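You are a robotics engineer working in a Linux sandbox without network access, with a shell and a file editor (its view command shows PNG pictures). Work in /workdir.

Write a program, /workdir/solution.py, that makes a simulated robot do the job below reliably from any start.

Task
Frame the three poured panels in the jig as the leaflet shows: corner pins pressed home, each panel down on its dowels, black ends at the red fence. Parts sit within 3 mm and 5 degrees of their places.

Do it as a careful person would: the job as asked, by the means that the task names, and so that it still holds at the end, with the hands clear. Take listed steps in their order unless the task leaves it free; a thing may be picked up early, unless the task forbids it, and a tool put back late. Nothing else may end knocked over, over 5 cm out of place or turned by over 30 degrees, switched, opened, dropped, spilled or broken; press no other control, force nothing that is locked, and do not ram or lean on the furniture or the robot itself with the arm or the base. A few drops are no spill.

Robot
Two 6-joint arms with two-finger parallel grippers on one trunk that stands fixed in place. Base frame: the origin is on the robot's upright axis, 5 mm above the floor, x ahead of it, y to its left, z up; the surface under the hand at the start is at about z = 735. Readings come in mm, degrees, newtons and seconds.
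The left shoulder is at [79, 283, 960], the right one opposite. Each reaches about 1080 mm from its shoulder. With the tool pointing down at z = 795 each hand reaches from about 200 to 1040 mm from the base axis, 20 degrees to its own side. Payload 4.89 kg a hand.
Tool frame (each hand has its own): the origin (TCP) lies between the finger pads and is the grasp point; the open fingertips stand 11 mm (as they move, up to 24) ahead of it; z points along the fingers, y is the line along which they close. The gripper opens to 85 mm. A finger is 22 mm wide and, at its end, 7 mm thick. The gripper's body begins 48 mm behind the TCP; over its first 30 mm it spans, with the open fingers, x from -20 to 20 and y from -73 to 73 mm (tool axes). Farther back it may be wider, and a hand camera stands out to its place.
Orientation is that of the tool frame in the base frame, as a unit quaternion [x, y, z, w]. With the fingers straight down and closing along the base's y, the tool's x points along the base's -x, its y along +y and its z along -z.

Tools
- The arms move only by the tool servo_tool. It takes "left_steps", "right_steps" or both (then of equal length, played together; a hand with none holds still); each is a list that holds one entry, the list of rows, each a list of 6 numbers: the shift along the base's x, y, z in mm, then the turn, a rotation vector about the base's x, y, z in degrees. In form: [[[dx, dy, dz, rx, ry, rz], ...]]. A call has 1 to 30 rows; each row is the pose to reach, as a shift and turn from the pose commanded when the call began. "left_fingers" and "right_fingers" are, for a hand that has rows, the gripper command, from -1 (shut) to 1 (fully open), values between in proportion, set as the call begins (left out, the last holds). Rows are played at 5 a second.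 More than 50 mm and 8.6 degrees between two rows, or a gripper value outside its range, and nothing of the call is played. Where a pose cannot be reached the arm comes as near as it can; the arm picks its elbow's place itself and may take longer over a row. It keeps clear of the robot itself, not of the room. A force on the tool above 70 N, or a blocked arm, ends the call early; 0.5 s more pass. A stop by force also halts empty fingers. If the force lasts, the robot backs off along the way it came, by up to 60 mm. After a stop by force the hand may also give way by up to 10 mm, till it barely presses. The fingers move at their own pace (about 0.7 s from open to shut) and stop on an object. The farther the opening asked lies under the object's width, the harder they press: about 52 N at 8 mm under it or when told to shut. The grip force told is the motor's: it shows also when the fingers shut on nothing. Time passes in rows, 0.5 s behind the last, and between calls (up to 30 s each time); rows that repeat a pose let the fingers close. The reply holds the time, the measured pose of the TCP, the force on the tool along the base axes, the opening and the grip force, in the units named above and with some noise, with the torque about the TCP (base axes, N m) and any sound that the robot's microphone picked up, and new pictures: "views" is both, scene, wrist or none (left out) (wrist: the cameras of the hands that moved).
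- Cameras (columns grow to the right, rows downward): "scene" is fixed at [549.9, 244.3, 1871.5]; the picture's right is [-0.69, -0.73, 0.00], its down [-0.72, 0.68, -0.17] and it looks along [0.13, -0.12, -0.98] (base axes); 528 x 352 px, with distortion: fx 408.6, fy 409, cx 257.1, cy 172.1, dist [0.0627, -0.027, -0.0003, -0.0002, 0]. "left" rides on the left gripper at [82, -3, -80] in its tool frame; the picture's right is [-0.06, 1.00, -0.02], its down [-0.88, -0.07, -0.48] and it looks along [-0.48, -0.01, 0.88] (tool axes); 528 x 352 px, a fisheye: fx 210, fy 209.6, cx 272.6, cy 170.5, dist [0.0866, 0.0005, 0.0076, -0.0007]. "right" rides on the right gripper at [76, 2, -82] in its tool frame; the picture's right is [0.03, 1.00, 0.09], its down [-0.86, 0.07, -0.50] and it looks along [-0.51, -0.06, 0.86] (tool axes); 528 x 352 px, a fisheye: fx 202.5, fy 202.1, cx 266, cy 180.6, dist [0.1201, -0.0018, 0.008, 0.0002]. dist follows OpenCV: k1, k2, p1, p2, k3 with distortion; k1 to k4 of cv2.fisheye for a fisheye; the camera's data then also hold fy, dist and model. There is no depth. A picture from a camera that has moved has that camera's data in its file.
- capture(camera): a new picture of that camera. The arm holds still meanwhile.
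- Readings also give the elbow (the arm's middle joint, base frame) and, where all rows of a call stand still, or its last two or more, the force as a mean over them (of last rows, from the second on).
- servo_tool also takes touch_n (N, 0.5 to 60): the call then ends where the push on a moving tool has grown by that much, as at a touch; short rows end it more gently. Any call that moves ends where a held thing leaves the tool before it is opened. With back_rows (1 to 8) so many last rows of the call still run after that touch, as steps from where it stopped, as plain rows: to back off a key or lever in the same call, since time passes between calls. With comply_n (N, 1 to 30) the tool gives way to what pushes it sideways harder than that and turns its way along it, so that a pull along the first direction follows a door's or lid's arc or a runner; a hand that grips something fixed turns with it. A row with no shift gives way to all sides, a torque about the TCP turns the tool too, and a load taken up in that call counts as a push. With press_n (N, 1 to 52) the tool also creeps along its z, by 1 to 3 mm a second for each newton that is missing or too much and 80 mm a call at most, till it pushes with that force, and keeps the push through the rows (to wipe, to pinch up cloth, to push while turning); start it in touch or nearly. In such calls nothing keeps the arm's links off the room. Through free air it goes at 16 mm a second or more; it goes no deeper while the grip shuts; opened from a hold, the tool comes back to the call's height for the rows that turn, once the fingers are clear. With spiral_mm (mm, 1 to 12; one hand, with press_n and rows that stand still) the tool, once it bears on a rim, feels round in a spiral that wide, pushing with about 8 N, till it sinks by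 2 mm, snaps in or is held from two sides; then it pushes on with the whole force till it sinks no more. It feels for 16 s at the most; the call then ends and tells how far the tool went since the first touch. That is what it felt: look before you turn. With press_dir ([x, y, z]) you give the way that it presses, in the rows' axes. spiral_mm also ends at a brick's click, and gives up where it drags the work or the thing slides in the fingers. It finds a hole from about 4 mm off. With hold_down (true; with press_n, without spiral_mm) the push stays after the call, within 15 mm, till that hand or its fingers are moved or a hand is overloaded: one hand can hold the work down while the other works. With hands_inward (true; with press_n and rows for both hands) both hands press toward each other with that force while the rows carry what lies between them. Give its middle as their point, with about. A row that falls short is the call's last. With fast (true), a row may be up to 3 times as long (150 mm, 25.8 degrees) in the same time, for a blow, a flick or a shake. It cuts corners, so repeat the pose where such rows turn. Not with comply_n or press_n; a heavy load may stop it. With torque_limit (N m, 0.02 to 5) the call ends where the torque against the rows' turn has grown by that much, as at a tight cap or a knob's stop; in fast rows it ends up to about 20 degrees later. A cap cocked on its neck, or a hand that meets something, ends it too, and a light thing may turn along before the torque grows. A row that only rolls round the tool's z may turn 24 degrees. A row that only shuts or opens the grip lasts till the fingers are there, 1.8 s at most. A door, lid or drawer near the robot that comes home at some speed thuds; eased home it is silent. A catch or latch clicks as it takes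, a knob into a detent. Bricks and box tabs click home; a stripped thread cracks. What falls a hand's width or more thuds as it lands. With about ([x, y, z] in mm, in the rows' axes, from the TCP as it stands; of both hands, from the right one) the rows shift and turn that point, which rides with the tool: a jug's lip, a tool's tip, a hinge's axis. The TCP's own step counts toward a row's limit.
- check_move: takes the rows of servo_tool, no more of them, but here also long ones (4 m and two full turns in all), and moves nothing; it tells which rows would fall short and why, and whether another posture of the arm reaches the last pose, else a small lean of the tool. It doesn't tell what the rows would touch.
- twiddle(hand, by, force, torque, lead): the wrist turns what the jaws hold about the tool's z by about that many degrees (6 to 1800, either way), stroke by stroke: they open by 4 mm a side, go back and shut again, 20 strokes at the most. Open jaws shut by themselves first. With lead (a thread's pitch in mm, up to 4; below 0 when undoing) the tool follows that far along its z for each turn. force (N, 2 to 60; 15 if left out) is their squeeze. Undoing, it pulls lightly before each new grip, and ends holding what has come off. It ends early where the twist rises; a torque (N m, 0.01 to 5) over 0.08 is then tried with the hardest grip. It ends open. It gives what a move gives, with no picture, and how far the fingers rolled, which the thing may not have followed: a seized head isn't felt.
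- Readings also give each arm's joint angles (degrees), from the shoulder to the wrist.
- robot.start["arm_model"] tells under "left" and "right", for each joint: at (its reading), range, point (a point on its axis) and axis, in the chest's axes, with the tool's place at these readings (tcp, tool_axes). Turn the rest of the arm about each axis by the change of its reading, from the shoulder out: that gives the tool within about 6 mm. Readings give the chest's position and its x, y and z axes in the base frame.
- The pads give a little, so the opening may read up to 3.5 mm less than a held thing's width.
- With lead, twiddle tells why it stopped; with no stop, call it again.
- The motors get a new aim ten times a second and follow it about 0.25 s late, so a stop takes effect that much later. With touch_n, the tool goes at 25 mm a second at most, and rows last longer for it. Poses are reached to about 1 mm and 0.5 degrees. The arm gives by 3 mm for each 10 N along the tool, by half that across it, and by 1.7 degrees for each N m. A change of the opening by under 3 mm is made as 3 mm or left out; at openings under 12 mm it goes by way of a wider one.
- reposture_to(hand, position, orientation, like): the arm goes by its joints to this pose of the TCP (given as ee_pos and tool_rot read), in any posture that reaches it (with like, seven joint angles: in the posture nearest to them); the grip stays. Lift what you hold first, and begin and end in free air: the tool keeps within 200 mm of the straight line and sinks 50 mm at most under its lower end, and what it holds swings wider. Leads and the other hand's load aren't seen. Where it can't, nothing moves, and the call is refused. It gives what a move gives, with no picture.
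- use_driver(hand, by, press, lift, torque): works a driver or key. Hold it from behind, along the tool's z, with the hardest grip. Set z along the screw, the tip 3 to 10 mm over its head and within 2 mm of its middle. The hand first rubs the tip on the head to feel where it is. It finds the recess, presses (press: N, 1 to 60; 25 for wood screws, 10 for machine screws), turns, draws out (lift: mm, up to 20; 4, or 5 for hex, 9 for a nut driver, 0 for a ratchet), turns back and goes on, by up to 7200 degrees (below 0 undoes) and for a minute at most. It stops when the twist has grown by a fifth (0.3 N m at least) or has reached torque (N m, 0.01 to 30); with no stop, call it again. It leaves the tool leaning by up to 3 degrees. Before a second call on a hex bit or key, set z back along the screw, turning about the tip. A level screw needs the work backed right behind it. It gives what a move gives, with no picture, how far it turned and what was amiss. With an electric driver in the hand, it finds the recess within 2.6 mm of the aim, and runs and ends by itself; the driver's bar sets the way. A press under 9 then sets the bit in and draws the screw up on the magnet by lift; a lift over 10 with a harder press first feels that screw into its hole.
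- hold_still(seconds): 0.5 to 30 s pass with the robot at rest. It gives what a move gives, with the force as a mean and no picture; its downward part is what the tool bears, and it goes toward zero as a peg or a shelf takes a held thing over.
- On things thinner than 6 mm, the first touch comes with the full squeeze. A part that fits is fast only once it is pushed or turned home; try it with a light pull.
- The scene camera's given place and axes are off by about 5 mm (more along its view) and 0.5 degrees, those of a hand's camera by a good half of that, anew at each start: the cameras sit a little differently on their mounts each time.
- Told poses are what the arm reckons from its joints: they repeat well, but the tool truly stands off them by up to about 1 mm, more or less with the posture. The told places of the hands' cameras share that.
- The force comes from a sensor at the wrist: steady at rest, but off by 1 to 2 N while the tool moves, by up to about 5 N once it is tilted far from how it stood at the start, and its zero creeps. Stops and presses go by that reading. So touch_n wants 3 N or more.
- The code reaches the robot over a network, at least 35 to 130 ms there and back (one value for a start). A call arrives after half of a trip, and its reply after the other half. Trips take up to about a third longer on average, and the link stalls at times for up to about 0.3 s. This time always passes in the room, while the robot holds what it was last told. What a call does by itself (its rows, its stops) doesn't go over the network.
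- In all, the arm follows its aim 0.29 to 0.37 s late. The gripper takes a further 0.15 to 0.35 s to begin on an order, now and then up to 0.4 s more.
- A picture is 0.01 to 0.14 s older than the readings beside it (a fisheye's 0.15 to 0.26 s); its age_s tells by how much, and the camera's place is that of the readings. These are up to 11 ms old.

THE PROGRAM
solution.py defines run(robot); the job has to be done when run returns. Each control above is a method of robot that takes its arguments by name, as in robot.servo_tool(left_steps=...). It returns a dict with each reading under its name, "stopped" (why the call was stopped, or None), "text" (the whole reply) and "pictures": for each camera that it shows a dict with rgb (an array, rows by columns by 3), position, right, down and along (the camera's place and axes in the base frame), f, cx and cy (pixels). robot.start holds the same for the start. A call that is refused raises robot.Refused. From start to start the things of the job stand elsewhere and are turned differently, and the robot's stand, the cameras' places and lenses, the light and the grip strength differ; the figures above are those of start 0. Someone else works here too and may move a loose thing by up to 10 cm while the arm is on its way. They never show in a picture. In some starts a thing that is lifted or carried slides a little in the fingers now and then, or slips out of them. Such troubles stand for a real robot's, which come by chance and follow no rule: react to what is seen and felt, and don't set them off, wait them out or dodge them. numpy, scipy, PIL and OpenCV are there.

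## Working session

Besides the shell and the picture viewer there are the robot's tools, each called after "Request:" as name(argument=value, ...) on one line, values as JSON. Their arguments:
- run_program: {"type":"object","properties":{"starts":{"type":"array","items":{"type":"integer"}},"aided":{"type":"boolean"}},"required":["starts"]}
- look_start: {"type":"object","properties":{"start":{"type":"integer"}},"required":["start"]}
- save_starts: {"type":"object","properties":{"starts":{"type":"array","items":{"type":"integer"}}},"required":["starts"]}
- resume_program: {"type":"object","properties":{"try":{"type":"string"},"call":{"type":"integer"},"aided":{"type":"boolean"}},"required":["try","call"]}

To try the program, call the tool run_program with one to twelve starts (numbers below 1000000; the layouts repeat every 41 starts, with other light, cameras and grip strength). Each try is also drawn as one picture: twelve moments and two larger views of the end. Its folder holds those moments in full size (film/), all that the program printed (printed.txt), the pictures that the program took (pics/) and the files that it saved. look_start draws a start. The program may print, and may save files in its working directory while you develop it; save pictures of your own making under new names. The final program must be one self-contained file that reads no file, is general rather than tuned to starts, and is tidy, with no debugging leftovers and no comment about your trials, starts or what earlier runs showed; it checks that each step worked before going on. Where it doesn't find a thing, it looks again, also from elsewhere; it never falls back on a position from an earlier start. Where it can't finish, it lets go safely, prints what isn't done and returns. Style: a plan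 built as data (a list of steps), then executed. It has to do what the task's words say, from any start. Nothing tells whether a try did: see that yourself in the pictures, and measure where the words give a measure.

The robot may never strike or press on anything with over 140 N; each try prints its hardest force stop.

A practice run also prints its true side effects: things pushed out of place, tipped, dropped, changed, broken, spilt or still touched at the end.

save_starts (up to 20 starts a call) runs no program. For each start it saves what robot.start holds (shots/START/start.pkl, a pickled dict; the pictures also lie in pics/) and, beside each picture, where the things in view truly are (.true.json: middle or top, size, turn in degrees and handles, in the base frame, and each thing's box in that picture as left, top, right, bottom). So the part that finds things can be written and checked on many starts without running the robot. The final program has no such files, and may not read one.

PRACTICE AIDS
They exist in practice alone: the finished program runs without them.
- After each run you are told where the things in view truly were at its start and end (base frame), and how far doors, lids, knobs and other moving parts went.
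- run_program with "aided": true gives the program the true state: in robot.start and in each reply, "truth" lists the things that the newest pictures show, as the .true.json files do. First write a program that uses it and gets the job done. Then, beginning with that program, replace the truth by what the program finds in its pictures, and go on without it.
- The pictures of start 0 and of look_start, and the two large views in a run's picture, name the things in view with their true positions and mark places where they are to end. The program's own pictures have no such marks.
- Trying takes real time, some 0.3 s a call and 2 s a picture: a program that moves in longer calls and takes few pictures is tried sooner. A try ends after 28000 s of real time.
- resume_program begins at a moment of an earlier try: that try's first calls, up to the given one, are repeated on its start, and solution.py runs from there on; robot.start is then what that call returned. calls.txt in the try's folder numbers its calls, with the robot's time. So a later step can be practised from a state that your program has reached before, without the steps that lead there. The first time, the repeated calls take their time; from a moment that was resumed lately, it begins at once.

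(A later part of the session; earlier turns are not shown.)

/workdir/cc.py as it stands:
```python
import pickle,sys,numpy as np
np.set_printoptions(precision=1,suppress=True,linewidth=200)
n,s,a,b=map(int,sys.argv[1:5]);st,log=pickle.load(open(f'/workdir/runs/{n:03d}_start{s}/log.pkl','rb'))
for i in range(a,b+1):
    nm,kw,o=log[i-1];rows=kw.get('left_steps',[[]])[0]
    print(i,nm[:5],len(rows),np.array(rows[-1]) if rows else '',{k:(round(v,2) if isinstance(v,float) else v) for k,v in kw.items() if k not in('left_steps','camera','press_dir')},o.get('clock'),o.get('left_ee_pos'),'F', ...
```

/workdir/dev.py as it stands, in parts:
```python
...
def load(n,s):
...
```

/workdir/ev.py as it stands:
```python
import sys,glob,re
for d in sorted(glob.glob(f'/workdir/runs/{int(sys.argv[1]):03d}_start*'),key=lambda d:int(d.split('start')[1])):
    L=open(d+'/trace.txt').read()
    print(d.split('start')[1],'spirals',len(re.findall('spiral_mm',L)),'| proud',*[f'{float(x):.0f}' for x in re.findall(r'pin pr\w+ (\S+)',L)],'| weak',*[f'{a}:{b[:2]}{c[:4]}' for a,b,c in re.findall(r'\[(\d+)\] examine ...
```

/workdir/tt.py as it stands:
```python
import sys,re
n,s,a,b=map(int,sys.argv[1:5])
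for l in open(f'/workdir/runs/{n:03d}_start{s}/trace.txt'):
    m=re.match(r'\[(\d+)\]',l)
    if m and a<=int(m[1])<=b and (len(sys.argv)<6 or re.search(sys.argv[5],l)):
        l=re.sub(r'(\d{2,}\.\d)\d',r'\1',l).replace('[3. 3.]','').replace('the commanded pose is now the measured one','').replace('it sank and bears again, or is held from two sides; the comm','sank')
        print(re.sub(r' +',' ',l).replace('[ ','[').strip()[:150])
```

```bash
cd /workdir && cat src/f_bench.py
```

```text
# ---------------------------------------------------------------- the workbench and the way round it

@dataclass(eq=False)
class Part:
    kind: str
    shape: object
    pose: np.ndarray
    colour: str = ""
    seat: object = None                                             # where it is seated, once it is
    shades: np.ndarray = field(default_factory=lambda: np.full(2, 3.0))     # of a panel's ends
    failed_grips: list = field(default_factory=list)

    @property
    def place(self):
        return self.pose[:3, 3]


TABLE_Z = 735.0         # roughly, until it is measured on the jig
OVERHEAD = 1075.0       # a TCP height that clears everything on the table
CANDIDATES = {"long bar": 2, "short bar": 3, "panel": 1, "pin": 6}      # the most that are kept in mind, by colour
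SURE = 0.47             # the least quality of a fit that counts as seeing a part
DETOURS = [(0, 0, 0)] + [size * way for size in (70, 150, 250) for way in [*map(level, range(0, 360, 45)), UP]]


class Bench:
    """What is known of the things on the table, and safe moves of the working arm among them."""

    def __init__(self, robot):
        self.robot, self.arm, self.idle = robot, Arm(robot, "left"), Arm(robot, "right")
        self.table, self.scale, self.shapes = TABLE_Z, 1.0, {}
        self.jig = self.leaflet = self.board = self.lost_at = None
        self.parts, self.decoys, self.colours = [], [], ()

    def distance(self, points, skip=None):
        """The distance of points from the table and the things known to be on it."""
        things = [thing for thing in (self.jig, self.board, *self.parts) if thing and thing is not skip]
        return np.min([points[..., 2] - self.table,
                       *(thing.shape.distance(apply(inverse(thing.pose), points)) for thing in things)], 0)

    def clearance(self, T, opening, skip=None):
        """The room round the hand at this pose."""
        balls = hand_balls(opening)
        return (self.distance(apply(T, balls[:, :3]), skip) - balls[:, 3]).min()

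    def is_free(self, T, load=()):
        """Whether the arm reaches this pose and keeps off the leaflet, with a load given as balls."""
        if not self.arm.reaches(T):
            return False
        balls = np.array([*hand_balls(40), *load])
        centres, radii = np.vstack([apply(T, balls[:, :3]), self.arm.posture(T)[1]]), np.append(balls[:, 3], 70)
        if self.leaflet is None:
            return (centres[:, 2] - radii).min() > OVERHEAD - 35
        return (self.leaflet.shape.distance(apply(inverse(self.leaflet.pose), centres)) > radii).all()

    def is_near(self, place):
        return np.linalg.norm((place - self.arm.base)[:2]) < 1120

    def raised(self, T):
        """The pose, lifted if need be so that the fingers and their load pass over all the parts."""
        least = OVERHEAD if self.leaflet is None else self.table + 88
        return shifted(T, UP * max(0.0, least - T[2, 3]))

    def route(self, goal, load=()):
        """Poses that go up, across and down to the goal, round whatever is in the way, and come to rest."""
        arm = self.arm
        start, end = self.raised(arm.aim), self.raised(goal)
        ways = (arm.line(start, end, 25 if load else 45, bulge) for bulge in DETOURS)
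        for across in itertools.islice((way for way in ways if all(self.is_free(T, load) for T in way[:-1])), 3):
            poses = arm.line(arm.aim, start, 25) + across + arm.line(end, goal, 20) + [goal]
            if not arm.meets_robot(poses):
                return poses
        return None

    def travel(self, goal, opening=None, load=()):
        poses = self.route(goal, load)
        if not poses:
            raise Setback("no free way for the arm")
        self.arm.follow(poses, opening)

    def look(self, target, distance, yaw, pitch=0.0, opening=None):
        """A picture of the target, from the pose nearest to the one asked that the arm can take."""
        outward = np.cross(-UP, level(heading(target - self.arm.base)))
        choices = itertools.product(range(-180, 180, 30), range(-30, 50, 10), (0, 50, 100))
        for roll, lean, farther in sorted(choices, key=lambda c: abs(c[0]) + 1.5 * abs(c[1]) + c[2]):
            axes = turn(lean * outward) @ tool_axes(yaw + roll, pitch + 7)
            in_tool = (80, 0, -80) + (distance + farther) * turn([0, -7, 0])[:, 2]
            T = pose(target - axes @ in_tool, axes)
            if self.is_free(self.raised(T)) and (poses := self.route(self.raised(T))):
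                self.arm.follow(poses, opening)
                return self.arm.view()
        raise Setback("no place to look from")

    def park_idle_arm(self):
        for T in (self.raised(self.idle.aim), self.idle.ready, *self.idle.parked):
            self.idle.move(T)

    def change_arms(self):
        trace("change arms")
        self.travel(self.arm.ready)
        self.arm, self.idle = self.idle, self.arm
        self.park_idle_arm()
        for T in (self.arm.parked[0], self.arm.ready):
            self.arm.move(T)
        self.calibrate()

    def find_jig(self):
        """Find the jig roughly, from high above."""
        middle = np.array([600, 200, TABLE_Z + 12])
        self.wide_views = [View(self.robot.start["pictures"]["scene"]), self.arm.view(self.robot.start)]
        for lookout in ((0, 200, 0), (0, -250, 0), (-100, 500, 0), (200, 0, 0), (0, 0, 0)):
            for guess, score in itertools.islice(spot_jig(self.wide_views[-2:], middle, 750), 2):
                if score > 0.1 and self.is_near(guess[:3, 3]) and self.confirm_jig(guess[:3, 3]):
                    return
            view = self.look(middle + lookout, 430, 180)
            self.wide_views += [View(self.robot.capture(camera="scene")["pictures"]["scene"]), view]
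        raise Setback("the jig was not found")

    def confirm_jig(self, place):
        view = self.look(place, 420, 180)
        guess, _ = next(spot_jig([view], place, 300), (pose(place), 0))
        fits = [(*fit_pose(Shape(**KIT["jig"], scale=scale), guess, [view], [20, 20, 8, 0.1, 0.1, 0.1], 12), scale)
                for scale in np.arange(0.88, 1.13, 0.03)]
        T, fit, self.scale = max(fits, key=lambda found: found[1].support)
        trace("jig", T, fit.support, self.scale)
        self.jig = Part("jig", Shape(**KIT["jig"], scale=self.scale), T)
        self.wide_views.append(view)
        return fit.support > 0.45

    def find_leaflet(self):
        """Find the leaflet, to keep clear of it, and read the order of the panels."""
        for yaw in (90, 270, 0, 180):
            self.wide_views.append(self.look(self.jig.place, 420, yaw))
            for foot, score in itertools.islice(spot_leaflet(self.wide_views, self.jig.pose), 2):
                trace("foot", foot, score)
                view = self.look(apply(card_on(foot), (60, 60, 0)), 400, heading(foot[:3, 0]) - 90, -18 - yaw / 30)
                self.colours, drawing = read_leaflet(view, foot)
                if self.colours:
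                    self.foot = foot @ pose((apply(inverse(foot), drawing)[0] - 125, 0, 0))
                    self.leaflet = Part("leaflet", Shape([((-245, 0, -200), (245, 345, 15))]), card_on(self.foot))
                    self.facing = heading(self.foot[:3, 0]) - 90
                    trace("leaflet foot", self.foot)
                    return
        raise Setback("the leaflet could not be read")

    def calibrate(self):
        """Measure the kit's size, the table's height and the error of the camera's mount on the jig."""
        shape, T, scale, views = self.assembly(1.0), self.jig.pose, self.scale, []
        for aside, distance, yaw, pitch in ((0, 400, 0, 0), (-60, 290, 0, -15), (60, 200, -70, 0), (0, 200, 0, -25),
                                            (-60, 200, 70, 30)):
            views.append(self.look(T[:3, 3] + aside * self.foot[:3, 0], distance, self.facing + yaw, pitch, 85))
            for search in (4, 0):
                T, scale, mount_error, fit = fit_jig_and_mount(shape, T, scale, views, search, self.unseated())
        trace("calibrated", T, scale, mount_error, fit.support, self.arm.side)
        if fit.support < 0.5:
            raise Setback("the jig could not be measured")
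        self.move_jig(T)
        self.scale, self.table, self.arm.mount_error = scale, T[2, 3] - 12 * scale, mount_error
        self.shapes = {"pin": PinShape(scale), **{kind: Shape(**sizes, scale=scale) for kind, sizes in KIT.items()}}
        self.jig.shape = self.shapes["jig"]

    def move_jig(self, T):
        motion = T @ inverse(self.jig.pose)
        for part in [self.jig, *self.seated()]:
            part.pose = motion @ part.pose

    def unseated(self):
        return [part for part in self.parts if not part.seat]

    def seated(self):
        return [part for part in self.parts if part.seat]

    def loose(self, kind, colour=""):
        """The loose parts of a kind, those nearest to the jig first."""
        found = [part for part in self.parts if not part.seat and part.kind == kind and colour in ("", part.colour)]
        return sorted(found, key=lambda part: np.linalg.norm(part.place - self.jig.place))

    def assembly(self, scale):
        """The jig and the bars and panels in it, as one shape."""
        members = [(KIT["jig"], pose())] + [(KIT[part.kind], part.seat.poses(1.0)[0])
                                            for part in self.seated() if part.kind in KIT]
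        return Shape(*([apply(T, item) for sizes, T in members for item in sizes.get(key, ())]
                       for key in ("boxes", "holes")), scale)

    def follow_jig(self, views):
        """Measure the jig anew, since it lies loose; tells whether it was about where it had been."""
        shape, blockers = self.assembly(self.scale), self.unseated()

        def fitted(guess, pictures, search):
            return fit_pose(shape, guess, pictures, [search, search, 3, 0.01, 0.001, 0.001], search, blockers)

        T, fit = fitted(self.jig.pose, views, 5)
        trace("jig", inverse(self.jig.pose) @ T, fit.support, fit.count)
        stayed = fit.support > 0.4
        for yaw in (180, 90, 270):
            if fit.support > 0.4:
                break
            view = self.look(self.jig.place, 380, yaw, -10)
            guesses = [T, *(guess for guess, _ in itertools.islice(spot_filled_jig(view, self.jig.place), 2))]
            T, fit = max((fitted(guess, [view], 12) for guess in guesses), key=lambda found: found[1].support)
            trace("jig again", inverse(self.jig.pose) @ T, fit.support, fit.count)
        if fit.support <= 0.4:
            raise Setback("the jig is not where it was")
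        self.move_jig(T)
        return stayed

    def follow_board(self, views, guesses, search):
        """Take the best of these guesses for the pose of the board with the rack, if one is borne out."""
        shape, fits = self.shapes["board"], []
        for guess in guesses:
            T, fit = fit_pose(shape, guess, views, [search, search, 3, 0.01, 0.001, 0.001], search, self.parts)
            fits.append((fit.support * holes_seen(shape, T, views), T))
        quality, T = max(fits, key=lambda found: found[0], default=(0, None))
        trace("board", T, quality, [round(float(q), 2) for q, _ in fits])
        if quality > 0.35:
            self.board = Part("board", shape, T)

    def is_on_plate(self, place):
        """Whether a place is in the free middle of the jig."""
        return (abs(apply(inverse(self.jig.pose), place)[:2]) < (65, 30)).all()

    def settle_pin(self, part, views):
        """Put a lying pin's pose on the ground. On the white plate its edges also tell if its tip hangs down."""
        shape, yaw = part.shape, heading(part.pose[:3, 0])
        depths = np.arange(0, shape.radius + 4.5, 0.25)
        solid = depths[self.distance(part.place - depths[:, None] * UP, part) <= 0]
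        part.pose = flat_pose(part.place + (shape.radius - min(solid, default=shape.radius)) * UP, yaw)
        if self.is_on_plate(part.place):
            fits = [fit_pose(shape, nudged(part.pose, [0, 0, 0, 0.06 * pitch, 0, pitch]), views,
                             [2, 2, 10, 0.3, 0.01, 1.5], 2) for pitch in (0, 14)]
            T, fit = max(fits, key=lambda found: found[1].support)
            trace("settled", T, [round(float(f.support), 2) for _, f in fits])
            part.pose = T if fit.support > SURE else part.pose

    def overlaps(self, part, other):
        points = np.linspace(0.7 * part.shape.low[0], 0.7 * part.shape.high[0], 9)[:, None] * (1, 0, 0)
        points = apply(inverse(other.pose) @ part.pose, points + part.shape.boxes[0].mean(0))
        return (other.shape.distance(points) < 3).mean() > 0.35

    def measure(self, part, views, search):
        """Fit a loose part to the pictures; gives how well they bear it out."""
        if part.kind == "pin":
            part.pose, quality = measure_pin(part.shape, part.place, views)
            return quality
        blockers = [other for other in self.parts if other is not part and not self.overlaps(part, other)]
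        part.pose, quality = measure_block(part.kind, part.shape, part.pose, views, search, blockers)
        if part.kind == "panel" and quality > SURE:
            shares = paint(part.shape, part.pose, views)
            part.colour = max(shares, key=shares.get)
            part.shades = np.minimum(part.shades, end_shades(part.shape, part.pose, views))
            if part.shades[1] < part.shades[0]:
                part.pose, part.shades = part.pose @ flat_pose((0, 0, 0), 180), part.shades[::-1]
        return quality

    def recognise(self, kind, views, middle, half):
        """Add to the known parts those of this kind that the pictures show round this place."""
        shape, middle = self.shapes[kind], np.array([*middle[:2], self.table + 6])
        if abs(apply(inverse(self.jig.pose), middle)[:2]).max() < 150:
            middle += 12 * UP
        if kind == "pin":
            found = [(score, Part(kind, shape, T))
                     for T, score in itertools.islice(spot_pins(views, middle + 6 * UP, half), 16)]
        else:
            parts = [Part(kind, shape, T) for T, _ in itertools.islice(spot_blocks(views, kind, shape, middle, half), 8)]
            found = [(self.measure(part, views, (14, 6, 6)), part) for part in parts]
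        for quality, part in sorted(found, key=lambda item: -item[0]):
            known = [other for other in self.parts if (other.kind, other.colour) == (kind, part.colour)]
            if quality > SURE and len(known) < CANDIDATES[kind] and self.is_near(part.place) and self.is_new(part):
                self.parts.append(part)
                trace("found", kind, part.colour, part.pose, quality, part.shades)

    def is_new(self, part):
        """Whether a supposed part is none of those known, no dowel, and nothing that a close look has ruled out."""
        others = [other for other in self.parts if other is not part]
        places = [place for kind, place in self.decoys if kind == part.kind]
        if part.kind == "pin":
            places += [other.place for other in others if other.kind == "pin"]
            places += [apply(bar.pose, np.multiply((x, 16, 13), self.scale))
                       for bar in others if bar.kind == "long bar" for x in (-70, 0, 70)]
        elif any(self.overlaps(part, other) for other in others):
            return False
        return all(np.linalg.norm((part.place - place)[:2]) > 11 for place in places)

    def survey(self, middle, kinds, yaw=0.0, distance=390.0):
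        """Look over the table round this place."""
        middle, yaw = np.array([*middle[:2], self.table]), yaw + self.facing
        views = [self.look(middle + aside * distance * level(yaw + 40), distance, yaw, 0, 85)
                 for aside in (-0.2, 0.2)]
        for kind in kinds:
            self.recognise(kind, views, middle, 0.6 * distance)
        if "panel" in kinds or "pin" in kinds:
            self.follow_board(views, itertools.islice(spot_board(views, self.shapes["board"], middle), 4), 10)

    def beside_jig(self):
        return [self.jig.place + side * 330 * self.foot[:3, 0] for side in (1, -1)]

    def take_stock(self):
        for middle in self.beside_jig():
            self.survey(middle, ("long bar", "panel", "short bar"))

    def lookouts(self, kind):
        """Places round which to search for a kind of part, the likeliest first."""
        places = [*self.beside_jig()[::-1 if "bar" in kind else 1], self.jig.place]
        if kind == "pin" and self.board:
            places = [apply(self.board.pose, (0, -120, 0)), self.jig.place, places[0]]
        return places

    def search(self, kind, colour, places, yaws, distance):
        """Survey these places from several sides until one more such part turns up; tells whether one did."""
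        known = len(self.loose(kind, colour))
        for yaw, place in itertools.product(yaws, places):
            self.survey(place, [kind], yaw, distance)
            if len(self.loose(kind, colour)) > known:
                return True
        return False

    def close_views(self, part):
        """Two pictures of a part, one from either side."""
        yaw = heading(self.arm.base - part.place)
        if part.kind != "pin":
            yaw += wrap(2 * (heading(part.pose[:3, 1]) - yaw)) / 2
        distance = 150 + 0.3 * part.shape.high[0]
        return [self.look(part.place, distance, yaw, pitch, 40) for pitch in (-26, 24)]

    def examine(self, part):
        """Measure a loose part from close by; tells whether it is there."""
        views = self.close_views(part)
        if part.kind != "pin":
            quality = self.measure(part, views, (10, 5, 5))
            trace("examined", part.kind, part.colour, part.pose, quality, part.shades)
            return quality > SURE
        part.pose = next(spot_pins(views, part.place, 14), (part.pose,))[0]
        quality = self.measure(part, views, 0)
        if quality > SURE and abs(part.pose[2, 0]) > 0.7:       # only a low view tells which end is up
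            views.append(self.look(part.place, 150, heading(self.arm.base - part.place), -50))
            quality = self.measure(part, views, 0)
        trace("examined", part.kind, part.colour, part.pose, quality)
        if self.board and np.linalg.norm(self.board.place - part.place) < 230:
            self.follow_board(views, [self.board.pose], 4)
        if abs(part.pose[2, 0]) < 0.7:
            self.settle_pin(part, views)
        return quality > SURE and all(np.linalg.norm((part.place - other.place)[:2]) > 8
                                      for other in self.seated() if other.kind == "pin")

    def fetchable(self, kind, colour):
        """A loose part of this kind, freshly measured. One that was lost comes first: it may lie in the way."""
        if self.lost_at is not None:
            place, self.lost_at = self.lost_at, None
            self.search(kind, colour, [place], (0, 90, -45), 250)
        for _ in range(8):
            if not (self.loose(kind, colour) or self.search(kind, colour, self.lookouts(kind), (0, 90, -45), 310)):
                break
            part = self.loose(kind, colour)[0]
            expected = part.place
            if not self.examine(part):
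                self.parts.remove(part)
                self.decoys.append((kind, expected))
                self.search(kind, colour, [expected], (0,), 250)
            elif part.colour == colour:
                return part
        self.decoys, self.parts = [], self.seated()
        self.take_stock()
        raise Setback(f"no {kind} was found")
```

```bash
cd /workdir && cat src/g_job.py
```

```text
# ---------------------------------------------------------------- taking parts and seating them

@dataclass(frozen=True)
class Seat:
    """A part's place in the jig, at the kit's nominal size."""
    kind: str
    place: tuple
    yaws: tuple                 # the ways round that the part may go in
    slot: int = None            # a panel's place in the leaflet's order

    def poses(self, scale):
        upright = turn([0, 90, 0]) if self.kind == "pin" else np.eye(3)
        return [pose(np.multiply(self.place, scale), turn(UP * yaw) @ upright) for yaw in self.yaws]


@dataclass
class Grip:
    pose: np.ndarray            # the tool's pose in the part's frame
    width: float
    cost: float
    final: bool = True          # whether the part can be seated from it, or has to be set down and taken anew
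    gap: float = 9.0            # how much wider the fingers are as they come down
    grounded: bool = False      # whether the fingertips feel for the ground first


def finger_pose(corner, yaw, pitch, width):
    """The tool's pose that puts the lowest edge of the fingertips at this corner."""
    axes = tool_axes(yaw, pitch)
    return pose(corner - axes @ (-11 * np.sign(pitch), 0, tip_length(width)), axes)


# Where bars and panels are held: best distance from the middle, place across, fingertips' height, width.
HOLDS = {"long bar": (35, -15.1, 9, 22), "short bar": (15, 0, 7.5, 22), "panel": (0, 0, 6, 50)}


def block_grips(part, scale):
    best, across, height, width = np.multiply(HOLDS[part.kind], scale)
    for yaw, ahead, pitch, roll in itertools.product((0, 180), best + 17.5 * scale * np.arange(-7, 5),
                                                     range(-30, 50, 10), (0, 15, -15, 28, -28)):
        if abs(ahead) < part.shape.boxes[0, 1, 0] - 10:
            middle = ahead * level(yaw) + (0, across, height)
            T = finger_pose(-10 * np.sign(pitch) * level(yaw), yaw, pitch, width)
            final = abs(ahead) < 56 * scale and pitch < 35 and not roll
            cost = abs(ahead - best) / 2 + abs(pitch - 9) + 3 * abs(roll) + 100 * (not final)
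            yield Grip(pose(middle, turn([roll, 0, 0])) @ T, width, cost, final, 9 + abs(roll) / 3)


def pin_grips(part, on_plate):
    """A standing pin is taken from above. A lying one is taken aslant by the top of its head, so that
    it can be turned upright; for that it is first laid on the jig's plate, where there is room.
    One that stands on its head is taken aslant by its shank, to be laid there too."""
    shape, width = part.shape, 2 * part.shape.radius
    levelled = inverse(part.pose) @ flat_pose(part.place, heading(part.pose[:3, 1]) - 90)
    if part.pose[2, 0] < -0.7:
        for yaw, ahead, pitch in itertools.product(range(0, 360, 15), (0, 5, -5), (0, -12, 12)):
            corner = (1.2 - shape.half_head) * UP + (ahead - 10 * np.sign(pitch)) * level(yaw)
            yield Grip(levelled @ finger_pose(corner, yaw, pitch, width), width, abs(pitch) + abs(ahead))
        return
    if part.pose[2, 0] > 0.7:
        for yaw, pitch in itertools.product(range(0, 360, 15), (45, -45)):
            T = finger_pose(0.6 * shape.half_head * UP - np.sign(pitch) * 9 * level(yaw), yaw, pitch, 2 * shape.shank)
            yield Grip(levelled @ T, 2 * shape.shank, 100, False, 15)
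        return
    ground = (1.3 - shape.radius) * UP
    for pitch in (56, 50, 44) if on_plate else ():
        T = finger_pose(ground - (0.7 * shape.half_head, 0, 0), 0, pitch, width)
        yield Grip(levelled @ T, width, 56 - pitch, gap=11, grounded=True)
    for yaw, ahead, pitch in itertools.product(range(0, 360, 15), (0, 4, -4, 8, -8), (0, -15, 15)):
        across = shape.solids @ level(yaw + 90)
        middle = (across.min() + across.max()) / 2 * level(yaw + 90)
        T = finger_pose(ground + middle + (ahead + level(yaw)[0] - 10 * np.sign(pitch)) * level(yaw), yaw, pitch, width)
        askew = (0, 4, 25, 20, 14, 12, 10)[int(abs(wrap(2 * yaw))) // 30]       # square or endwise holds best
        yield Grip(levelled @ T, np.ptp(across), 100 + askew + abs(ahead) + abs(pitch), False, 8, True)


# Heights of a held part over its seat: below the first it is in, above the second it may ride on a rim,
# and below the third it may merely be a tight fit.
HEIGHTS = {"long bar": (2.3, 2.3, 0), "short bar": (2.5, 2.5, 0), "panel": (3.5, 3.5, 7), "pin": (7.5, 14.2, 14.2)}


class Job(Bench):
    """The handling of the parts."""

    held = None                 # the part in the fingers; grip tells how, and source where it came from

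    def can_reach(self, T):
        return self.is_free(T) and self.is_free(self.raised(T))

    def can_put(self, T, part, grip):
        proud = 7 if part.kind == "pin" and grip.final else 1.5
        return self.can_reach(T) and self.clearance(shifted(T, proud * UP), grip.width + 8, part) > 0.3

    def goals(self, part, grip, seat):
        """Poses in the jig's frame to bring the part to, the best first: its seat, or else the middle of the plate."""
        def by_ease(goals, grip):
            return sorted(goals, key=lambda goal: self.strain(self.jig.pose @ goal @ grip.pose))

        if grip.final:
            return by_ease(seat.poses(self.scale), grip)
        if part.kind != "pin":
            return by_ease([flat_pose(0 * UP, yaw) for yaw in (0, 180) if part.kind != "panel"], grip)
        aslant = next(pin_grips(Part("pin", part.shape, pose()), True))
        fingers_down = pose(axes=turn([-np.degrees(np.arctan2(grip.pose[1, 2], -grip.pose[2, 2])), 0, 0]))
        goals = [flat_pose(part.shape.radius * UP + 8 * level(yaw), yaw) for yaw in range(0, 360, 15)]
        return [goal @ fingers_down for goal in by_ease(goals, aslant)
                if self.can_put(shifted(self.jig.pose @ goal @ aslant.pose, -5 * UP), part, aslant)]

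    def strain(self, T):
        """How near the joints come to their limits at this pose."""
        angles = self.arm.posture(T)[0]
        return (((angles - JOINT_RANGES.mean(1)) / np.ptp(JOINT_RANGES, axis=1)) ** 4).sum()

    def choose(self, part, seat):
        """The best grip that is possible both where the part lies and where it goes, and that goal."""
        grips = pin_grips(part, self.is_on_plate(part.place)) if part.kind == "pin" else block_grips(part, self.scale)

        def cost(grip):
            T = part.pose @ grip.pose
            room = self.clearance(shifted(T, 2 * UP), grip.width + grip.gap, part) if self.can_reach(T) else -np.inf
            if room < -2:
                return np.inf
            fingers = [apply(other.pose, [(0, side * other.width / 2, 20) for side in (-1, 1)])
                       for other in (grip, *part.failed_grips)]
            apart = [min(abs(fingers[0] - other).sum(), abs(fingers[0] - other[::-1]).sum()) for other in fingers[1:]]
            return (grip.cost + sum(max(0.0, 14 - distance / 2) for distance in apart)
                    + 20 * self.strain(T) + 15 * max(0.0, 2.5 - room))

        for price, grip in sorted(((cost(grip), grip) for grip in grips), key=lambda item: item[0]):
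            for goal in self.goals(part, grip, seat) if price < np.inf else ():
                if self.can_put(self.jig.pose @ goal @ grip.pose, part, grip):
                    return grip, goal
        return None, None

    def suits_other_arm(self, part, seat, grip):
        """Whether the idle arm can go on with a part where the working one, with this grip, gets no further."""
        if grip and (grip.final or not self.is_on_plate(part.place)):
            return False
        other = copy.copy(self)
        other.arm = self.idle
        other_grip, _ = other.choose(part, seat)
        return other_grip is not None and (other_grip.final or grip is None)

    def pick(self, part, grip):
        arm, T = self.arm, part.pose @ grip.pose
        trace("pick", part.kind, grip.pose, grip.cost, grip.final)
        part.failed_grips.append(grip)
        self.travel(shifted(T, 22 * UP if part.kind == "pin" else 16 * UP), grip.width + grip.gap)
        if arm.feel(shifted(T, -4 * UP * grip.grounded), 2.5):
            trace("touched", arm.tool[2, 3] - T[2, 3])
            if arm.tool[2, 3] > T[2, 3] + (4 if grip.grounded else 3):
                raise Setback(f"the fingers met something beside the {part.kind}")
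            arm.shift(1.0 * UP)
        arm.fingers(0)
        self.held, self.grip, self.source = part, grip, arm.aim
        self.in_hand = inverse(grip.pose @ pose(apply(inverse(T), arm.tool[:3, 3]) * (1, 0, 1)))
        trace("gripped", arm.opening, grip.width)
        self.check_grip()
        part.failed_grips.pop()

    def check_grip(self):
        width = self.grip.width
        least, most = (width - 3.5, width + 2) if self.grip.final else (3, width + 8)
        if not least < self.arm.opening < most:
            raise Setback(f"the {self.held.kind} is not square between the fingers")

    def carry(self, T):
        """Bring the held part to this pose."""
        ends = [apply(self.in_hand, (x, 0, 0)) for x in (self.held.shape.low[0], self.held.shape.high[0])]
        self.travel(T @ inverse(self.in_hand), load=[(*end, 30) for end in ends])
        self.check_grip()

    def let_go(self):
        self.held.pose = self.arm.tool @ self.in_hand
        self.arm.fingers(max(self.arm.opening, self.grip.width) + 8)
        self.held = None
        self.arm.shift(24 * UP, 12)

    def set_down(self, T):
        self.carry(shifted(T, 14 * UP))
        self.arm.feel(shifted(self.arm.aim, -22 * UP))
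        self.let_go()

    def take_aim(self, goal, search):
        """Measure the jig and the held part in one picture; gives the tool's pose that seats the part."""
        arm, part = self.arm, self.held
        for _ in range(3):
            self.carry(shifted(self.jig.pose @ goal, (22 if part.kind == "pin" else 15) * self.scale * UP))
            view, part.pose = arm.view(), arm.tool @ self.in_hand
            if self.follow_jig([view]):
                break
        trace("_aim", part.kind, part.pose, self.jig.pose, goal)
        # The part may have slid down in the fingers, but only a panel is wide enough to show how far.
        slides = (0, 4, 8) if part.kind == "panel" else (0,)
        spread, scan = [search, 0.4, 0.25, 0.5 * len(slides), 0.1, 0.3], (search, 0, 0)
        if part.kind == "pin":
            spread, scan = [0.5, 0.5, 2, 1, 0.1, 3], 0
        fits = [fit_pose(part.shape, shifted(part.pose, -slid * UP), [view], spread, scan) for slid in slides]
        part.pose, fit = fits[np.argmax([fit.support - 0.04 * i for i, (_, fit) in enumerate(fits)])]
        trace("in hand", inverse(arm.tool @ self.in_hand) @ part.pose, [round(float(f.support), 2) for _, f in fits])
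        if fit.support > 0.35:
            self.in_hand = inverse(arm.tool) @ part.pose
        return self.jig.pose @ goal @ inverse(self.in_hand)

    def lower(self, target, seat):
        """Lower the held part into its seat, feeling round if it rides on something; tells whether it is in."""
        arm, (deep_enough, may_ride, may_bind) = self.arm, np.multiply(HEIGHTS[seat.kind], self.scale)

        def height():
            return arm.tool[2, 3] - target[2, 3]

        # A short bar comes down outside the long bars' shoulders and is slid in against them.
        outward = self.jig.pose[:3, 0] * np.sign(seat.place[0]) * (seat.kind == "short bar")
        arm.move(shifted(target, 2.3 * outward + (height() - 2) * UP))
        arm.feel(shifted(target, 2.3 * outward - 3 * UP), 1.5)
        trace("lowered", height(), inverse(target) @ arm.tool)
        if height() > may_ride and outward.any():
            arm.shift(0.5 * UP - 3.2 * outward, 1.0)
            arm.feel(shifted(arm.aim, -(height() + 3) * UP), 1.5)
            trace("slid", height())
        arm.press(10, 4)
        if height() > may_ride:
            arm.ease()
            arm.press(10, 4, spiral_mm=3)
            trace("spiralled", height())
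        for force in (20, 30, 42):
            if deep_enough < height() < may_bind:
                arm.press(force)
        trace("pressed", height())
        is_in = height() < deep_enough
        arm.ease()
        return is_in

    def insert(self, goal, seat):
        for search in (3, 12):
            if self.lower(self.take_aim(goal, search), seat):
                self.let_go()
                return
            self.arm.shift(8 * UP, 4)
        raise Setback(f"the {seat.kind} does not go into its seat")

    def press_pin(self, place):
        """Press on a pin's head with shut fingers until it snaps; gives how far the head then stands proud."""
        arm, top = self.arm, place + self.shapes["pin"].half_head * UP
        poses = [finger_pose(top, yaw, pitch, 0) for pitch in (0, 12, 24, 34) for yaw in range(0, 360, 15)]
        home = min(poses, key=lambda T: self.strain(T) + angle_between(T[:3, 2], -UP) + 99 * (not self.can_reach(T)))
        self.travel(shifted(home, 18 * UP), 0)
        if not arm.feel(shifted(home, -3 * UP)):
            raise Setback("the pin is not in its hole")
        trace("pin proud", arm.tool[2, 3] - home[2, 3])
        for force in (15, 28, 40, 52, 52):
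            arm.press(force)
            if arm.snaps:
                break
        proud = arm.tool[2, 3] - home[2, 3]
        trace("pin pressed", proud)
        arm.ease(15)
        return proud

    def seat_pose(self, part, seat):
        """The seat's pose, the way round that is nearest to the part's."""
        return min((self.jig.pose @ T for T in seat.poses(self.scale)),
                   key=lambda T: angle_between(T[:3, 0], part.pose[:3, 0]))

    def is_in(self, part, seat):
        """Whether a part, as last measured, lies in the seat; a pin need not be home yet."""
        home = self.seat_pose(part, seat)
        if part.kind == "pin":
            off = part.place - home[:3, 3]
            return part.pose[2, 0] < -0.7 and np.hypot(*off[:2]) < 4 and off[2] < 10
        ends = np.array([(0.85 * x, 0, 0) for x in (part.shape.low[0], part.shape.high[0])])
        errors = apply(inverse(home) @ part.pose, ends) - ends
        return abs(errors).max() < 2.6 and angle_between(part.pose[:3, 2], UP) < 4 and part.shades[0] <= part.shades[1]

    def inspect(self, part, seat, views):
        """Whether pictures from two sides show a bar or panel down in its seat."""
        home = self.seat_pose(part, seat)
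        trace("_inspect", part.kind, home, self.jig.pose, [(p.kind, p.pose) for p in self.seated()])
        pitch, roll = np.degrees(3.5 / part.shape.high[:2])
        guesses = [(0, 0, 0), (7, 0, 0), (3.5, 0, pitch), (3.5, 0, -pitch), (3, roll, 0), (3, -roll, 0)]
        blockers = [other for other in (self.jig, *self.seated()) if other is not part]
        fits = [fit_pose(part.shape, nudged(home, [0, 0, 0, *guess]), views, [3, 3, 1.5, 3, 1.5, 1.5], 3, blockers)
                for guess in guesses]
        part.pose, fit = fits[np.argmax([fit.support - 0.03 * (i > 0) for i, (_, fit) in enumerate(fits)])]
        trace("inspected", inverse(home) @ part.pose, [round(float(f.support), 2) for _, f in fits])
        if part.kind == "panel":
            part.shades = np.minimum(part.shades, end_shades(part.shape, part.pose, views))
        return fit.support > 0.55 and self.is_in(part, seat)

    def bring(self, seat):
        """Bring the right part into a seat; gives it, and whether it was seen to lie there already."""
        colour = "" if seat.slot is None else self.colours[seat.slot]
        for _ in range(4):
            part = self.fetchable(seat.kind, colour)
            if self.is_in(part, seat):
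                return part, True
            grip, goal = self.choose(part, seat)
            if self.suits_other_arm(part, seat, grip):
                self.change_arms()
            elif grip is None:
                raise Setback(f"there is no room to take the {part.kind}")
            elif grip.final:
                self.pick(part, grip)
                self.insert(goal, seat)
                return part, False
            else:
                self.pick(part, grip)
                self.set_down(self.jig.pose @ goal)
        raise Setback(f"no grip was found that seats the {seat.kind}")

    def fill(self, seat):
        """Fetch the part for a seat, put it in, and check that it is home."""
        if self.arm.side != "left":
            self.change_arms()
        self.arm.snaps = self.idle.snaps = 0
        part, seen = self.bring(seat)
        if seat.kind == "pin":
            part.pose = self.seat_pose(part, seat)
            proud = self.press_pin(part.place)
            is_home = proud < 2.5 if self.arm.snaps else seen and proud < 1
        elif not (is_home := seen):
            views = self.close_views(part)
            self.follow_jig(views)
            is_home = self.inspect(part, seat, views)
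        if not is_home:
            raise Setback(f"the {seat.kind} is not down in its seat")
        part.seat = seat

    def check_panels(self):
        """Look at the finished frame, and seat anew any panel that is no longer down."""
        panels = [part for part in self.seated() if part.kind == "panel"]
        views = [self.look(self.jig.place, 200, heading(self.jig.pose[:3, 0]), pitch, 85) for pitch in (-26, 24)]
        self.follow_jig(views)
        for part in panels:
            if not self.inspect(part, part.seat, views):
                part.seat = None
        for step in PLAN:
            if step.action is Job.fill and all(part.seat != step.arguments[0] for part in self.parts):
                self.fill(*step.arguments)

    def recover(self):
        """After a setback, put back what is still held and lift the hand clear."""
        arm = self.arm
        if self.held:
            arm.fingers(0)
            if arm.opening < 3:
                self.parts.remove(self.held)
                self.lost_at = arm.tool[:3, 3]
            elif np.linalg.norm(arm.tool[:3, 3] - self.source[:3, 3]) > 5:
                self.travel(shifted(self.source, 14 * UP))
                arm.feel(shifted(self.source, -4 * UP))
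            self.let_go()
        arm.move(self.raised(arm.aim), 20)

    def withdraw(self):
        self.look(self.jig.place, 330, 180, 0, 85)


# ---------------------------------------------------------------- the plan

@dataclass(frozen=True)
class Step:
    name: str
    action: object
    arguments: tuple = ()
    tries: int = 2


def seating(name, *seat, **options):
    return Step(f"seat the {name}", Job.fill, (Seat(*seat, **options),), tries=8)


PLAN = [
    Step("park the idle arm", Job.park_idle_arm),
    Step("find the jig", Job.find_jig),
    Step("read the leaflet", Job.find_leaflet),
    Step("measure the jig", Job.calibrate),
    Step("take stock of the parts", Job.take_stock),
    seating("long bar at the fence", "long bar", (0, -76.2, 0), (0,)),
    seating("far long bar", "long bar", (0, 76.2, 0), (180,)),
    seating("left short bar", "short bar", (-124, 0, 0), (90, 270)),
    seating("right short bar", "short bar", (124, 0, 0), (90, 270)),
    *(seating(f"{row} {side} pin", "pin", (x, y, 22), range(0, 360, 15))
      for side, x in (("left", -124), ("right", 124)) for row, y in (("near", -91), ("far", 91))),
    *(seating(f"{side} panel", "panel", (x, 0, 7), (90,), slot=slot)
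      for slot, (side, x) in enumerate((("left", -70), ("middle", 0), ("right", 70)))),
    Step("check the panels", Job.check_panels, tries=3),
    Step("withdraw the hand", Job.withdraw),
]


def attempt(job, step):
    """Do a step, recovering from setbacks; tells whether it worked."""
    for _ in range(step.tries):
        trace("STEP", step.name)
        try:
            step.action(job, *step.arguments)
            return True
        except (Setback, job.robot.Refused) as setback:
            print(f"Setback ({step.name}): {setback}")
            trace("SETBACK", setback)
        for _ in range(2):
            try:
                job.recover()
                break
            except (Setback, job.robot.Refused) as setback:
                print(f"Setback while recovering: {setback}")
    return False


def run(robot):
    job = Job(robot)
    for done, step in enumerate(PLAN):
        if not attempt(job, step):
            print("Not done:", "; ".join(left.name for left in PLAN[done:]))
            return
    print("Done: the frame is pinned and the three panels are seated.")
```

```bash
cd /workdir && ls runs | tail -8 && python3 - <<'E'
import pickle,numpy as np
for s in (19,27):
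    st,log=pickle.load(open(f'/workdir/runs/017_start{s}/log.pkl','rb'))
    for i,(nm,kw,o) in enumerate(log,1):
        t=o.get('stopped') or ''
        if t and 'as was asked' not in t and 'sank' not in t:
            print(s,i,nm,{k:v for k,v in kw.items() if 'steps' not in k},t[:200])
E
```

```text
013_start27
013_start9
015_start19
016_start19
017_start19
017_start20
017_start22
017_start27
19 52 servo_tool {} stopped in row 4 (left hand): the held thing left the tool; the commanded pose is now the measured one
19 216 servo_tool {'press_n': 40, 'press_dir': [0, 0, -1]} stopped in row 3 (left hand): the force on the tool passed its limit at 70 N (the readings are from after the stop); the commanded pose is now the measured one
27 274 servo_tool {} stopped in row 22 (left hand): the held thing left the tool; the commanded pose is now the measured one
27 377 servo_tool {'press_n': 28, 'press_dir': [0, 0, -1]} stopped in row 5 (left hand): the force on the tool passed its limit at 70 N (the readings are from after the stop); the commanded pose is now the measured one
```

```bash
cd /workdir && python3 ev.py 17; cat runs/017_start*/printed.txt | head -40; ls runs/017_start19; cat tj.py
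```

```text
19 spirals 0 | proud 6 -0 6 -0 5 -1 6 -0 | weak | jig 0.536 | insp 0.83 | SB 52 
20 spirals 2 | proud 6 -0 7 -0 6 -0 6 -0 | weak | jig 0.56 | insp 0.76 | SB 65 222 | arms
22 spirals 3 | proud 7 1 7 0 7 0 7 0 | weak | jig 0.585 | insp 0.71 | SB 90 
27 spirals 1 | proud 5 4 7 -0 6 -0 6 -0 5 -1 | weak | jig 0.646 | insp 0.77 | SB 99 274 297 335 
Setback (seat the long bar at the fence): stopped in row 4 (left hand): the held thing left the tool; the commanded pose is now the measured one
Done: the frame is pinned and the three panels are seated.
Setback (seat the long bar at the fence): the long bar is not down in its seat
Setback (seat the right short bar): stopped in row 9 (left hand): the held thing left the tool; the commanded pose is now the measured one
Done: the frame is pinned and the three panels are seated.
Setback (seat the far long bar): the long bar is not down in its seat
Done: the frame is pinned and the three panels are seated.
Setback (seat the far long bar): the fingers met something beside the long bar
Setback (seat the near left pin): stopped in row 22 (left hand): the held thing left the tool; the commanded pose is now the measured one
Setback (seat the near left pin): the pin is not square between the fingers
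Setback (seat the near left pin): the pin is not down in its seat
Done: the frame is pinned and the three panels are seated.
calls.txt
film
film.png
log.pkl
pics
printed.txt
raw.pkl
solution.py
trace.txt
"""truth of things matching a name, in the jig's frame, over a range of calls (printed when changed)"""
import pickle,sys,re,numpy as np
n,s,a,b=map(int,sys.argv[1:5]);st,log=pickle.load(open(f'/workdir/runs/{n:03d}_start{s}/log.pkl','rb'));J=None;last=None
for i,(nm,kw,o) in enumerate(log,1):
    T=o.get('truth') or []
    J=next((t for t in T if 'jig' in t['name']),J)
    if a<=i<=b and J:
        out=[]
        for t in T:
            if re.search(sys.argv[5],t['name']):
                d=np.subtract(t['centre'],J['centre']);z=complex(*d[:2])*np.exp(-1j*np.radians(J['yaw']))
                if abs(z)<(int(sys.argv[6]) if len(sys.argv)>6 else 190): out.append(f"{t['name'][:5]}({z.real:.0f},{z.imag:.0f},{t['centre'][2]-J['foot_top_z'][0]:.0f} y{(t['yaw']-J['yaw']+180)%360-180:.0f} t{t['tilt']})")
        if out!=last: print(i,*out)
        last=out
```

```bash
cd /workdir && python3 cc.py 17 19 212 219; echo; python3 cc.py 17 27 374 380; echo; python3 tt.py 17 20 40 100 'lowered|press|slid|spiral|insp|SETB|pick|in hand|examined'; python3 tj.py 17 20 50 70 long
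```

```text
212 servo 14 [ 14.8   8.9   0.   -5.1  34.9 -44.3] {'left_fingers': -1.0} 331.5 [678.9, 158.7, 813.7] F [0.4, 0.3, 0.1] M [-0.02, 0.04, 0.02] 0.0   
213 servo 11 [  0.2  -0.  -20.9   0.1  -0.1  -0. ] {'touch_n': 3.5} 333.9 [679.1, 159.2, 801.9] F [0.6, -0.1, 1.1] M [0.05, 0.08, 0.01] 0.0  stopped in row 9 (left hand): the force on the tool changed by as much 
214 servo 6 [0. 0. 0. 0. 0. 0.] {'press_n': 15} 335.8 [679.4, 159.0, 801.4] F [-3.4, 1.3, 15.5] M [0.04, 0.21, 0.01] 0.0   
215 servo 6 [0. 0. 0. 0. 0. 0.] {'press_n': 28} 337.8 [679.8, 158.8, 800.0] F [-6.2, 2.5, 28.5] M [0.04, 0.35, 0.01] 0.0   
216 servo 6 [0. 0. 0. 0. 0. 0.] {'press_n': 40} 338.9 [680.3, 158.6, 795.9] F [-0.2, 0.4, 1.4] M [-0.03, 0.02, 0.01] 0.0 snap stopped in row 3 (left hand): the force on the tool passed its limit a 
217 servo 2 [ 0.   0.  15.7  0.  -0.   0. ] {} 340.1 [680.5, 158.6, 811.1] F [0.6, -0.6, -0.3] M [0.09, 0.08, -0.02] 0.0   
218 check 15 [-302.6 -296.5   25.5  -12.   -15.8  -44.9] {} None None F None M None None   
219 servo 13 [-302.6 -296.5   25.5  -12.   -15.8  -44.9] {'left_fingers': -0.06} 343.5 [377.5, -137.3, 836.4] F [0.2, 0.0, 0.3] M [0.03, 0.04, -0.02] 39.9   

374 servo 10 [ 16.7   5.    2.4  -6.1  35.1 -16.4] {'left_fingers': -1.0} 589.3 [846.0, 224.6, 826.3] F [0.8, -0.3, 0.0] M [0.02, 0.11, 0.01] 0.0   
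375 servo 11 [  0.3  -0.1 -21.2  -0.   -0.   -0. ] {'touch_n': 3.5} 591.7 [846.9, 224.8, 814.5] F [0.6, -0.2, 0.7] M [0.01, 0.05, 0.01] 0.0  stopped in row 9 (left hand): the force on the tool changed by as much 
376 servo 6 [0. 0. 0. 0. 0. 0.] {'press_n': 15} 593.7 [847.0, 224.7, 813.1] F [-1.5, 0.0, 14.9] M [0.12, 0.14, 0.0] 0.0   
377 servo 6 [0. 0. 0. 0. 0. 0.] {'press_n': 28} 595.2 [847.0, 224.5, 807.7] F [-0.3, -0.3, 2.0] M [0.11, 0.06, -0.01] 0.0 snap stopped in row 5 (left hand): the force on the tool passed its limit a 
378 servo 2 [ 0.   0.  15.9  0.   0.  -0. ] {} 596.4 [847.0, 224.5, 823.5] F [0.4, -0.1, -0.7] M [0.01, 0.06, 0.0] 0.0   
379 check 15 [-327.  -310.7   25.8   -8.1  -17.8  -47.4] {} None None F None M None None   
380 servo 14 [-327.  -310.7   25.8   -8.1  -17.8  -47.4] {'left_fingers': -0.06} 600.1 [520.1, -86.1, 848.9] F [0.8, -0.9, -0.2] M [0.12, 0.09, -0.02] 40.0   

[46] examined long bar [868.6 139.5 745.0 139.5 0.38 0.95] 0.865
[46] pick long bar [30.1 -14.4 34.1 0. -10. 180. ] 1.0 True
[53] in hand [-0.23 -0.22 0.35 -0.03 -0.24 0.01] [0.83]
[55] lowered 4.541 [1.11 -0.01 -4.42 -0.21 -0.09 -0.02]
[56] press 10 {} [779.1 45.5 786.5] 8.3 snaps 0
[56] pressed 1.541
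[65] inspected [-0.91 -0.36 2.41 0.22 1.34 -1.47] [0.83, 0.83, 0.83, 0.82, 0.83, 0.82]
[65] SETBACK the long bar is not down in its seat
[72] examined long bar [797.3 17.6 753.7 146.5 1.35 -1.5 ] 0.857
[72] pick long bar [30.1 -14.4 34.1 0. -10. 180. ] 1.0 True
[79] in hand [0.04 -0.08 0.34 -0.05 -0.21 0.02] [0.73]
[81] lowered 0.332 [0.01 -0.65 -0.34 -0.02 -0.16 -0.28]
[82] press 10 {} [778.4 45.8 785.8] 8.7 snaps 0
[82] pressed 0.332
[91] inspected [0.27 0.04 -0.13 0.25 0.23 -0.3 ] [0.82, 0.41, 0.83, 0.83, 0.84, 0.82]
[97] examined long bar [927.4 211.8 745.2 132.5 0.3 0.43] 0.935
[97] pick long bar [-30.1 -14.4 34.1 180. -10. 180. ] 1.0 True
50
52 long (-0,-73,35 y0 t1)
54 long (-1,-73,34 y0 t1)
55 long (-0,-73,26 y1 t1)
56 long (-1,-73,24 y1 t1)
57 long (-1,-73,24 y0 t1)
58 long (-0,-73,23 y0 t2)
```

```bash
cd /workdir && ls runs/017_start19/film | head -30; ls runs/017_start19/pics | tail -6; tail -3 runs/017_start19/calls.txt | cut -c1-200; python3 - <<'E'
import pickle
st,log=pickle.load(open('/workdir/runs/017_start19/log.pkl','rb'))
for t in log[-1][2].get('truth'): print({k:v for k,v in t.items() if k not in ('box','boxes')})
E
```

```text
00_0s.png
01_23s.png
02_54s.png
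03_93s.png
04_127s.png
05_161s.png
06_206s.png
07_258s.png
08_325s.png
09_456s.png
10_573s.png
11_680s.png
479_left.json
479_left.png
483_left.json
483_left.png
486_left.json
486_left.png
437 675.7 s check_move
438 679.5 s servo_tool
439 679.6 s capture
{'name': 'framing jig', 'centre': [698.0, 4.0, 743.0], 'size': [299.0, 233.0, 18.0], 'yaw': -119.0, 'tilt': 0, 'foot_top_z': [734.0, 752.0]}
{'name': 'long frame bar', 'centre': [764.0, -33.0, 755.0], 'size': [271.0, 52.0, 18.0], 'yaw': 61.0, 'tilt': 0, 'foot_top_z': [746.0, 764.0]}
{'name': 'short frame bar', 'centre': [636.0, -104.0, 755.0], 'size': [205.0, 22.0, 18.0], 'yaw': 151.0, 'tilt': 0, 'foot_top_z': [746.0, 764.0]}
{'name': 'long frame bar', 'centre': [631.0, 42.0, 755.0], 'size': [271.0, 52.0, 18.0], 'yaw': -119.0, 'tilt': 0, 'foot_top_z': [746.0, 764.0]}
{'name': 'short frame bar', 'centre': [759.0, 113.0, 755.0], 'size': [205.0, 22.0, 18.0], 'yaw': -29.0, 'tilt': 0, 'foot_top_z': [746.0, 764.0]}
{'name': 'pink poured panel', 'centre': [732.0, 65.0, 762.0], 'size': [50.0, 141.0, 18.0], 'yaw': -119.0, 'tilt': 0, 'foot_top_z': [753.0, 771.0]}
{'name': 'purple poured panel', 'centre': [697.0, 5.0, 762.0], 'size': [50.0, 141.0, 18.0], 'yaw': -120.0, 'tilt': 0, 'foot_top_z': [753.0, 771.0]}
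{'name': 'teal poured panel', 'centre': [663.0, -56.0, 762.0], 'size': [50.0, 141.0, 18.0], 'yaw': -119.0, 'tilt': 0, 'foot_top_z': [753.0, 771.0]}
{'name': 'corner pin', 'centre': [679.0, 158.0, 760.0], 'size': [13.0, 13.0, 24.0], 'yaw': -153.0, 'tilt': 0, 'foot_top_z': [748.0, 772.0]}
{'name': 'corner pin', 'centre': [839.0, 68.0, 760.0], 'size': [13.0, 13.0, 24.0], 'yaw': 122.0, 'tilt': 0, 'foot_top_z': [748.0, 772.0]}
{'name': 'corner pin', 'centre': [557.0, -59.0, 760.0], 'size': [13.0, 13.0, 24.0], 'yaw': 139.0, 'tilt': 0, 'foot_top_z': [748.0, 772.0]}
{'name': 'corner pin', 'centre': [716.0, -149.0, 760.0], 'size': [13.0, 13.0, 24.0], 'yaw': 109.0, 'tilt': 0, 'foot_top_z': [748.0, 772.0]}
{'name': 'framing leaflet', 'centre': [913.0, -203.0, 864.0], 'size': [414.0, 190.0, 261.0], 'yaw': -132.0, 'tilt': 0, 'foot_top_z': [734.0, 995.0]}
{'name': 'frame bar board', 'centre': [908.0, 266.0, 737.0], 'size': [271.0, 288.0, 6.0], 'yaw': -138.0, 'tilt': 0, 'foot_top_z': [734.0, 740.0]}
{'name': 'teal t-shirt', 'centre': [1136.0, 116.0, 766.0], 'corners': [[1093.0, 220.0, 737.0], [1096.0, -4.0, 742.0], [1182.0, 18.0, 735.0], [1147.0, 237.0, 737.0]], 'top_z': 845.0, 'own_corners': [[1073.0, 164.0, 735.0], [1134.0, 124.0, 735.0], [1110.0, 9.0, 735.0], [1144.0, 210.0, 735.0]], 'lies_open': 0.2, 'neck': [1185.0, 45.0, 739.0]}
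```

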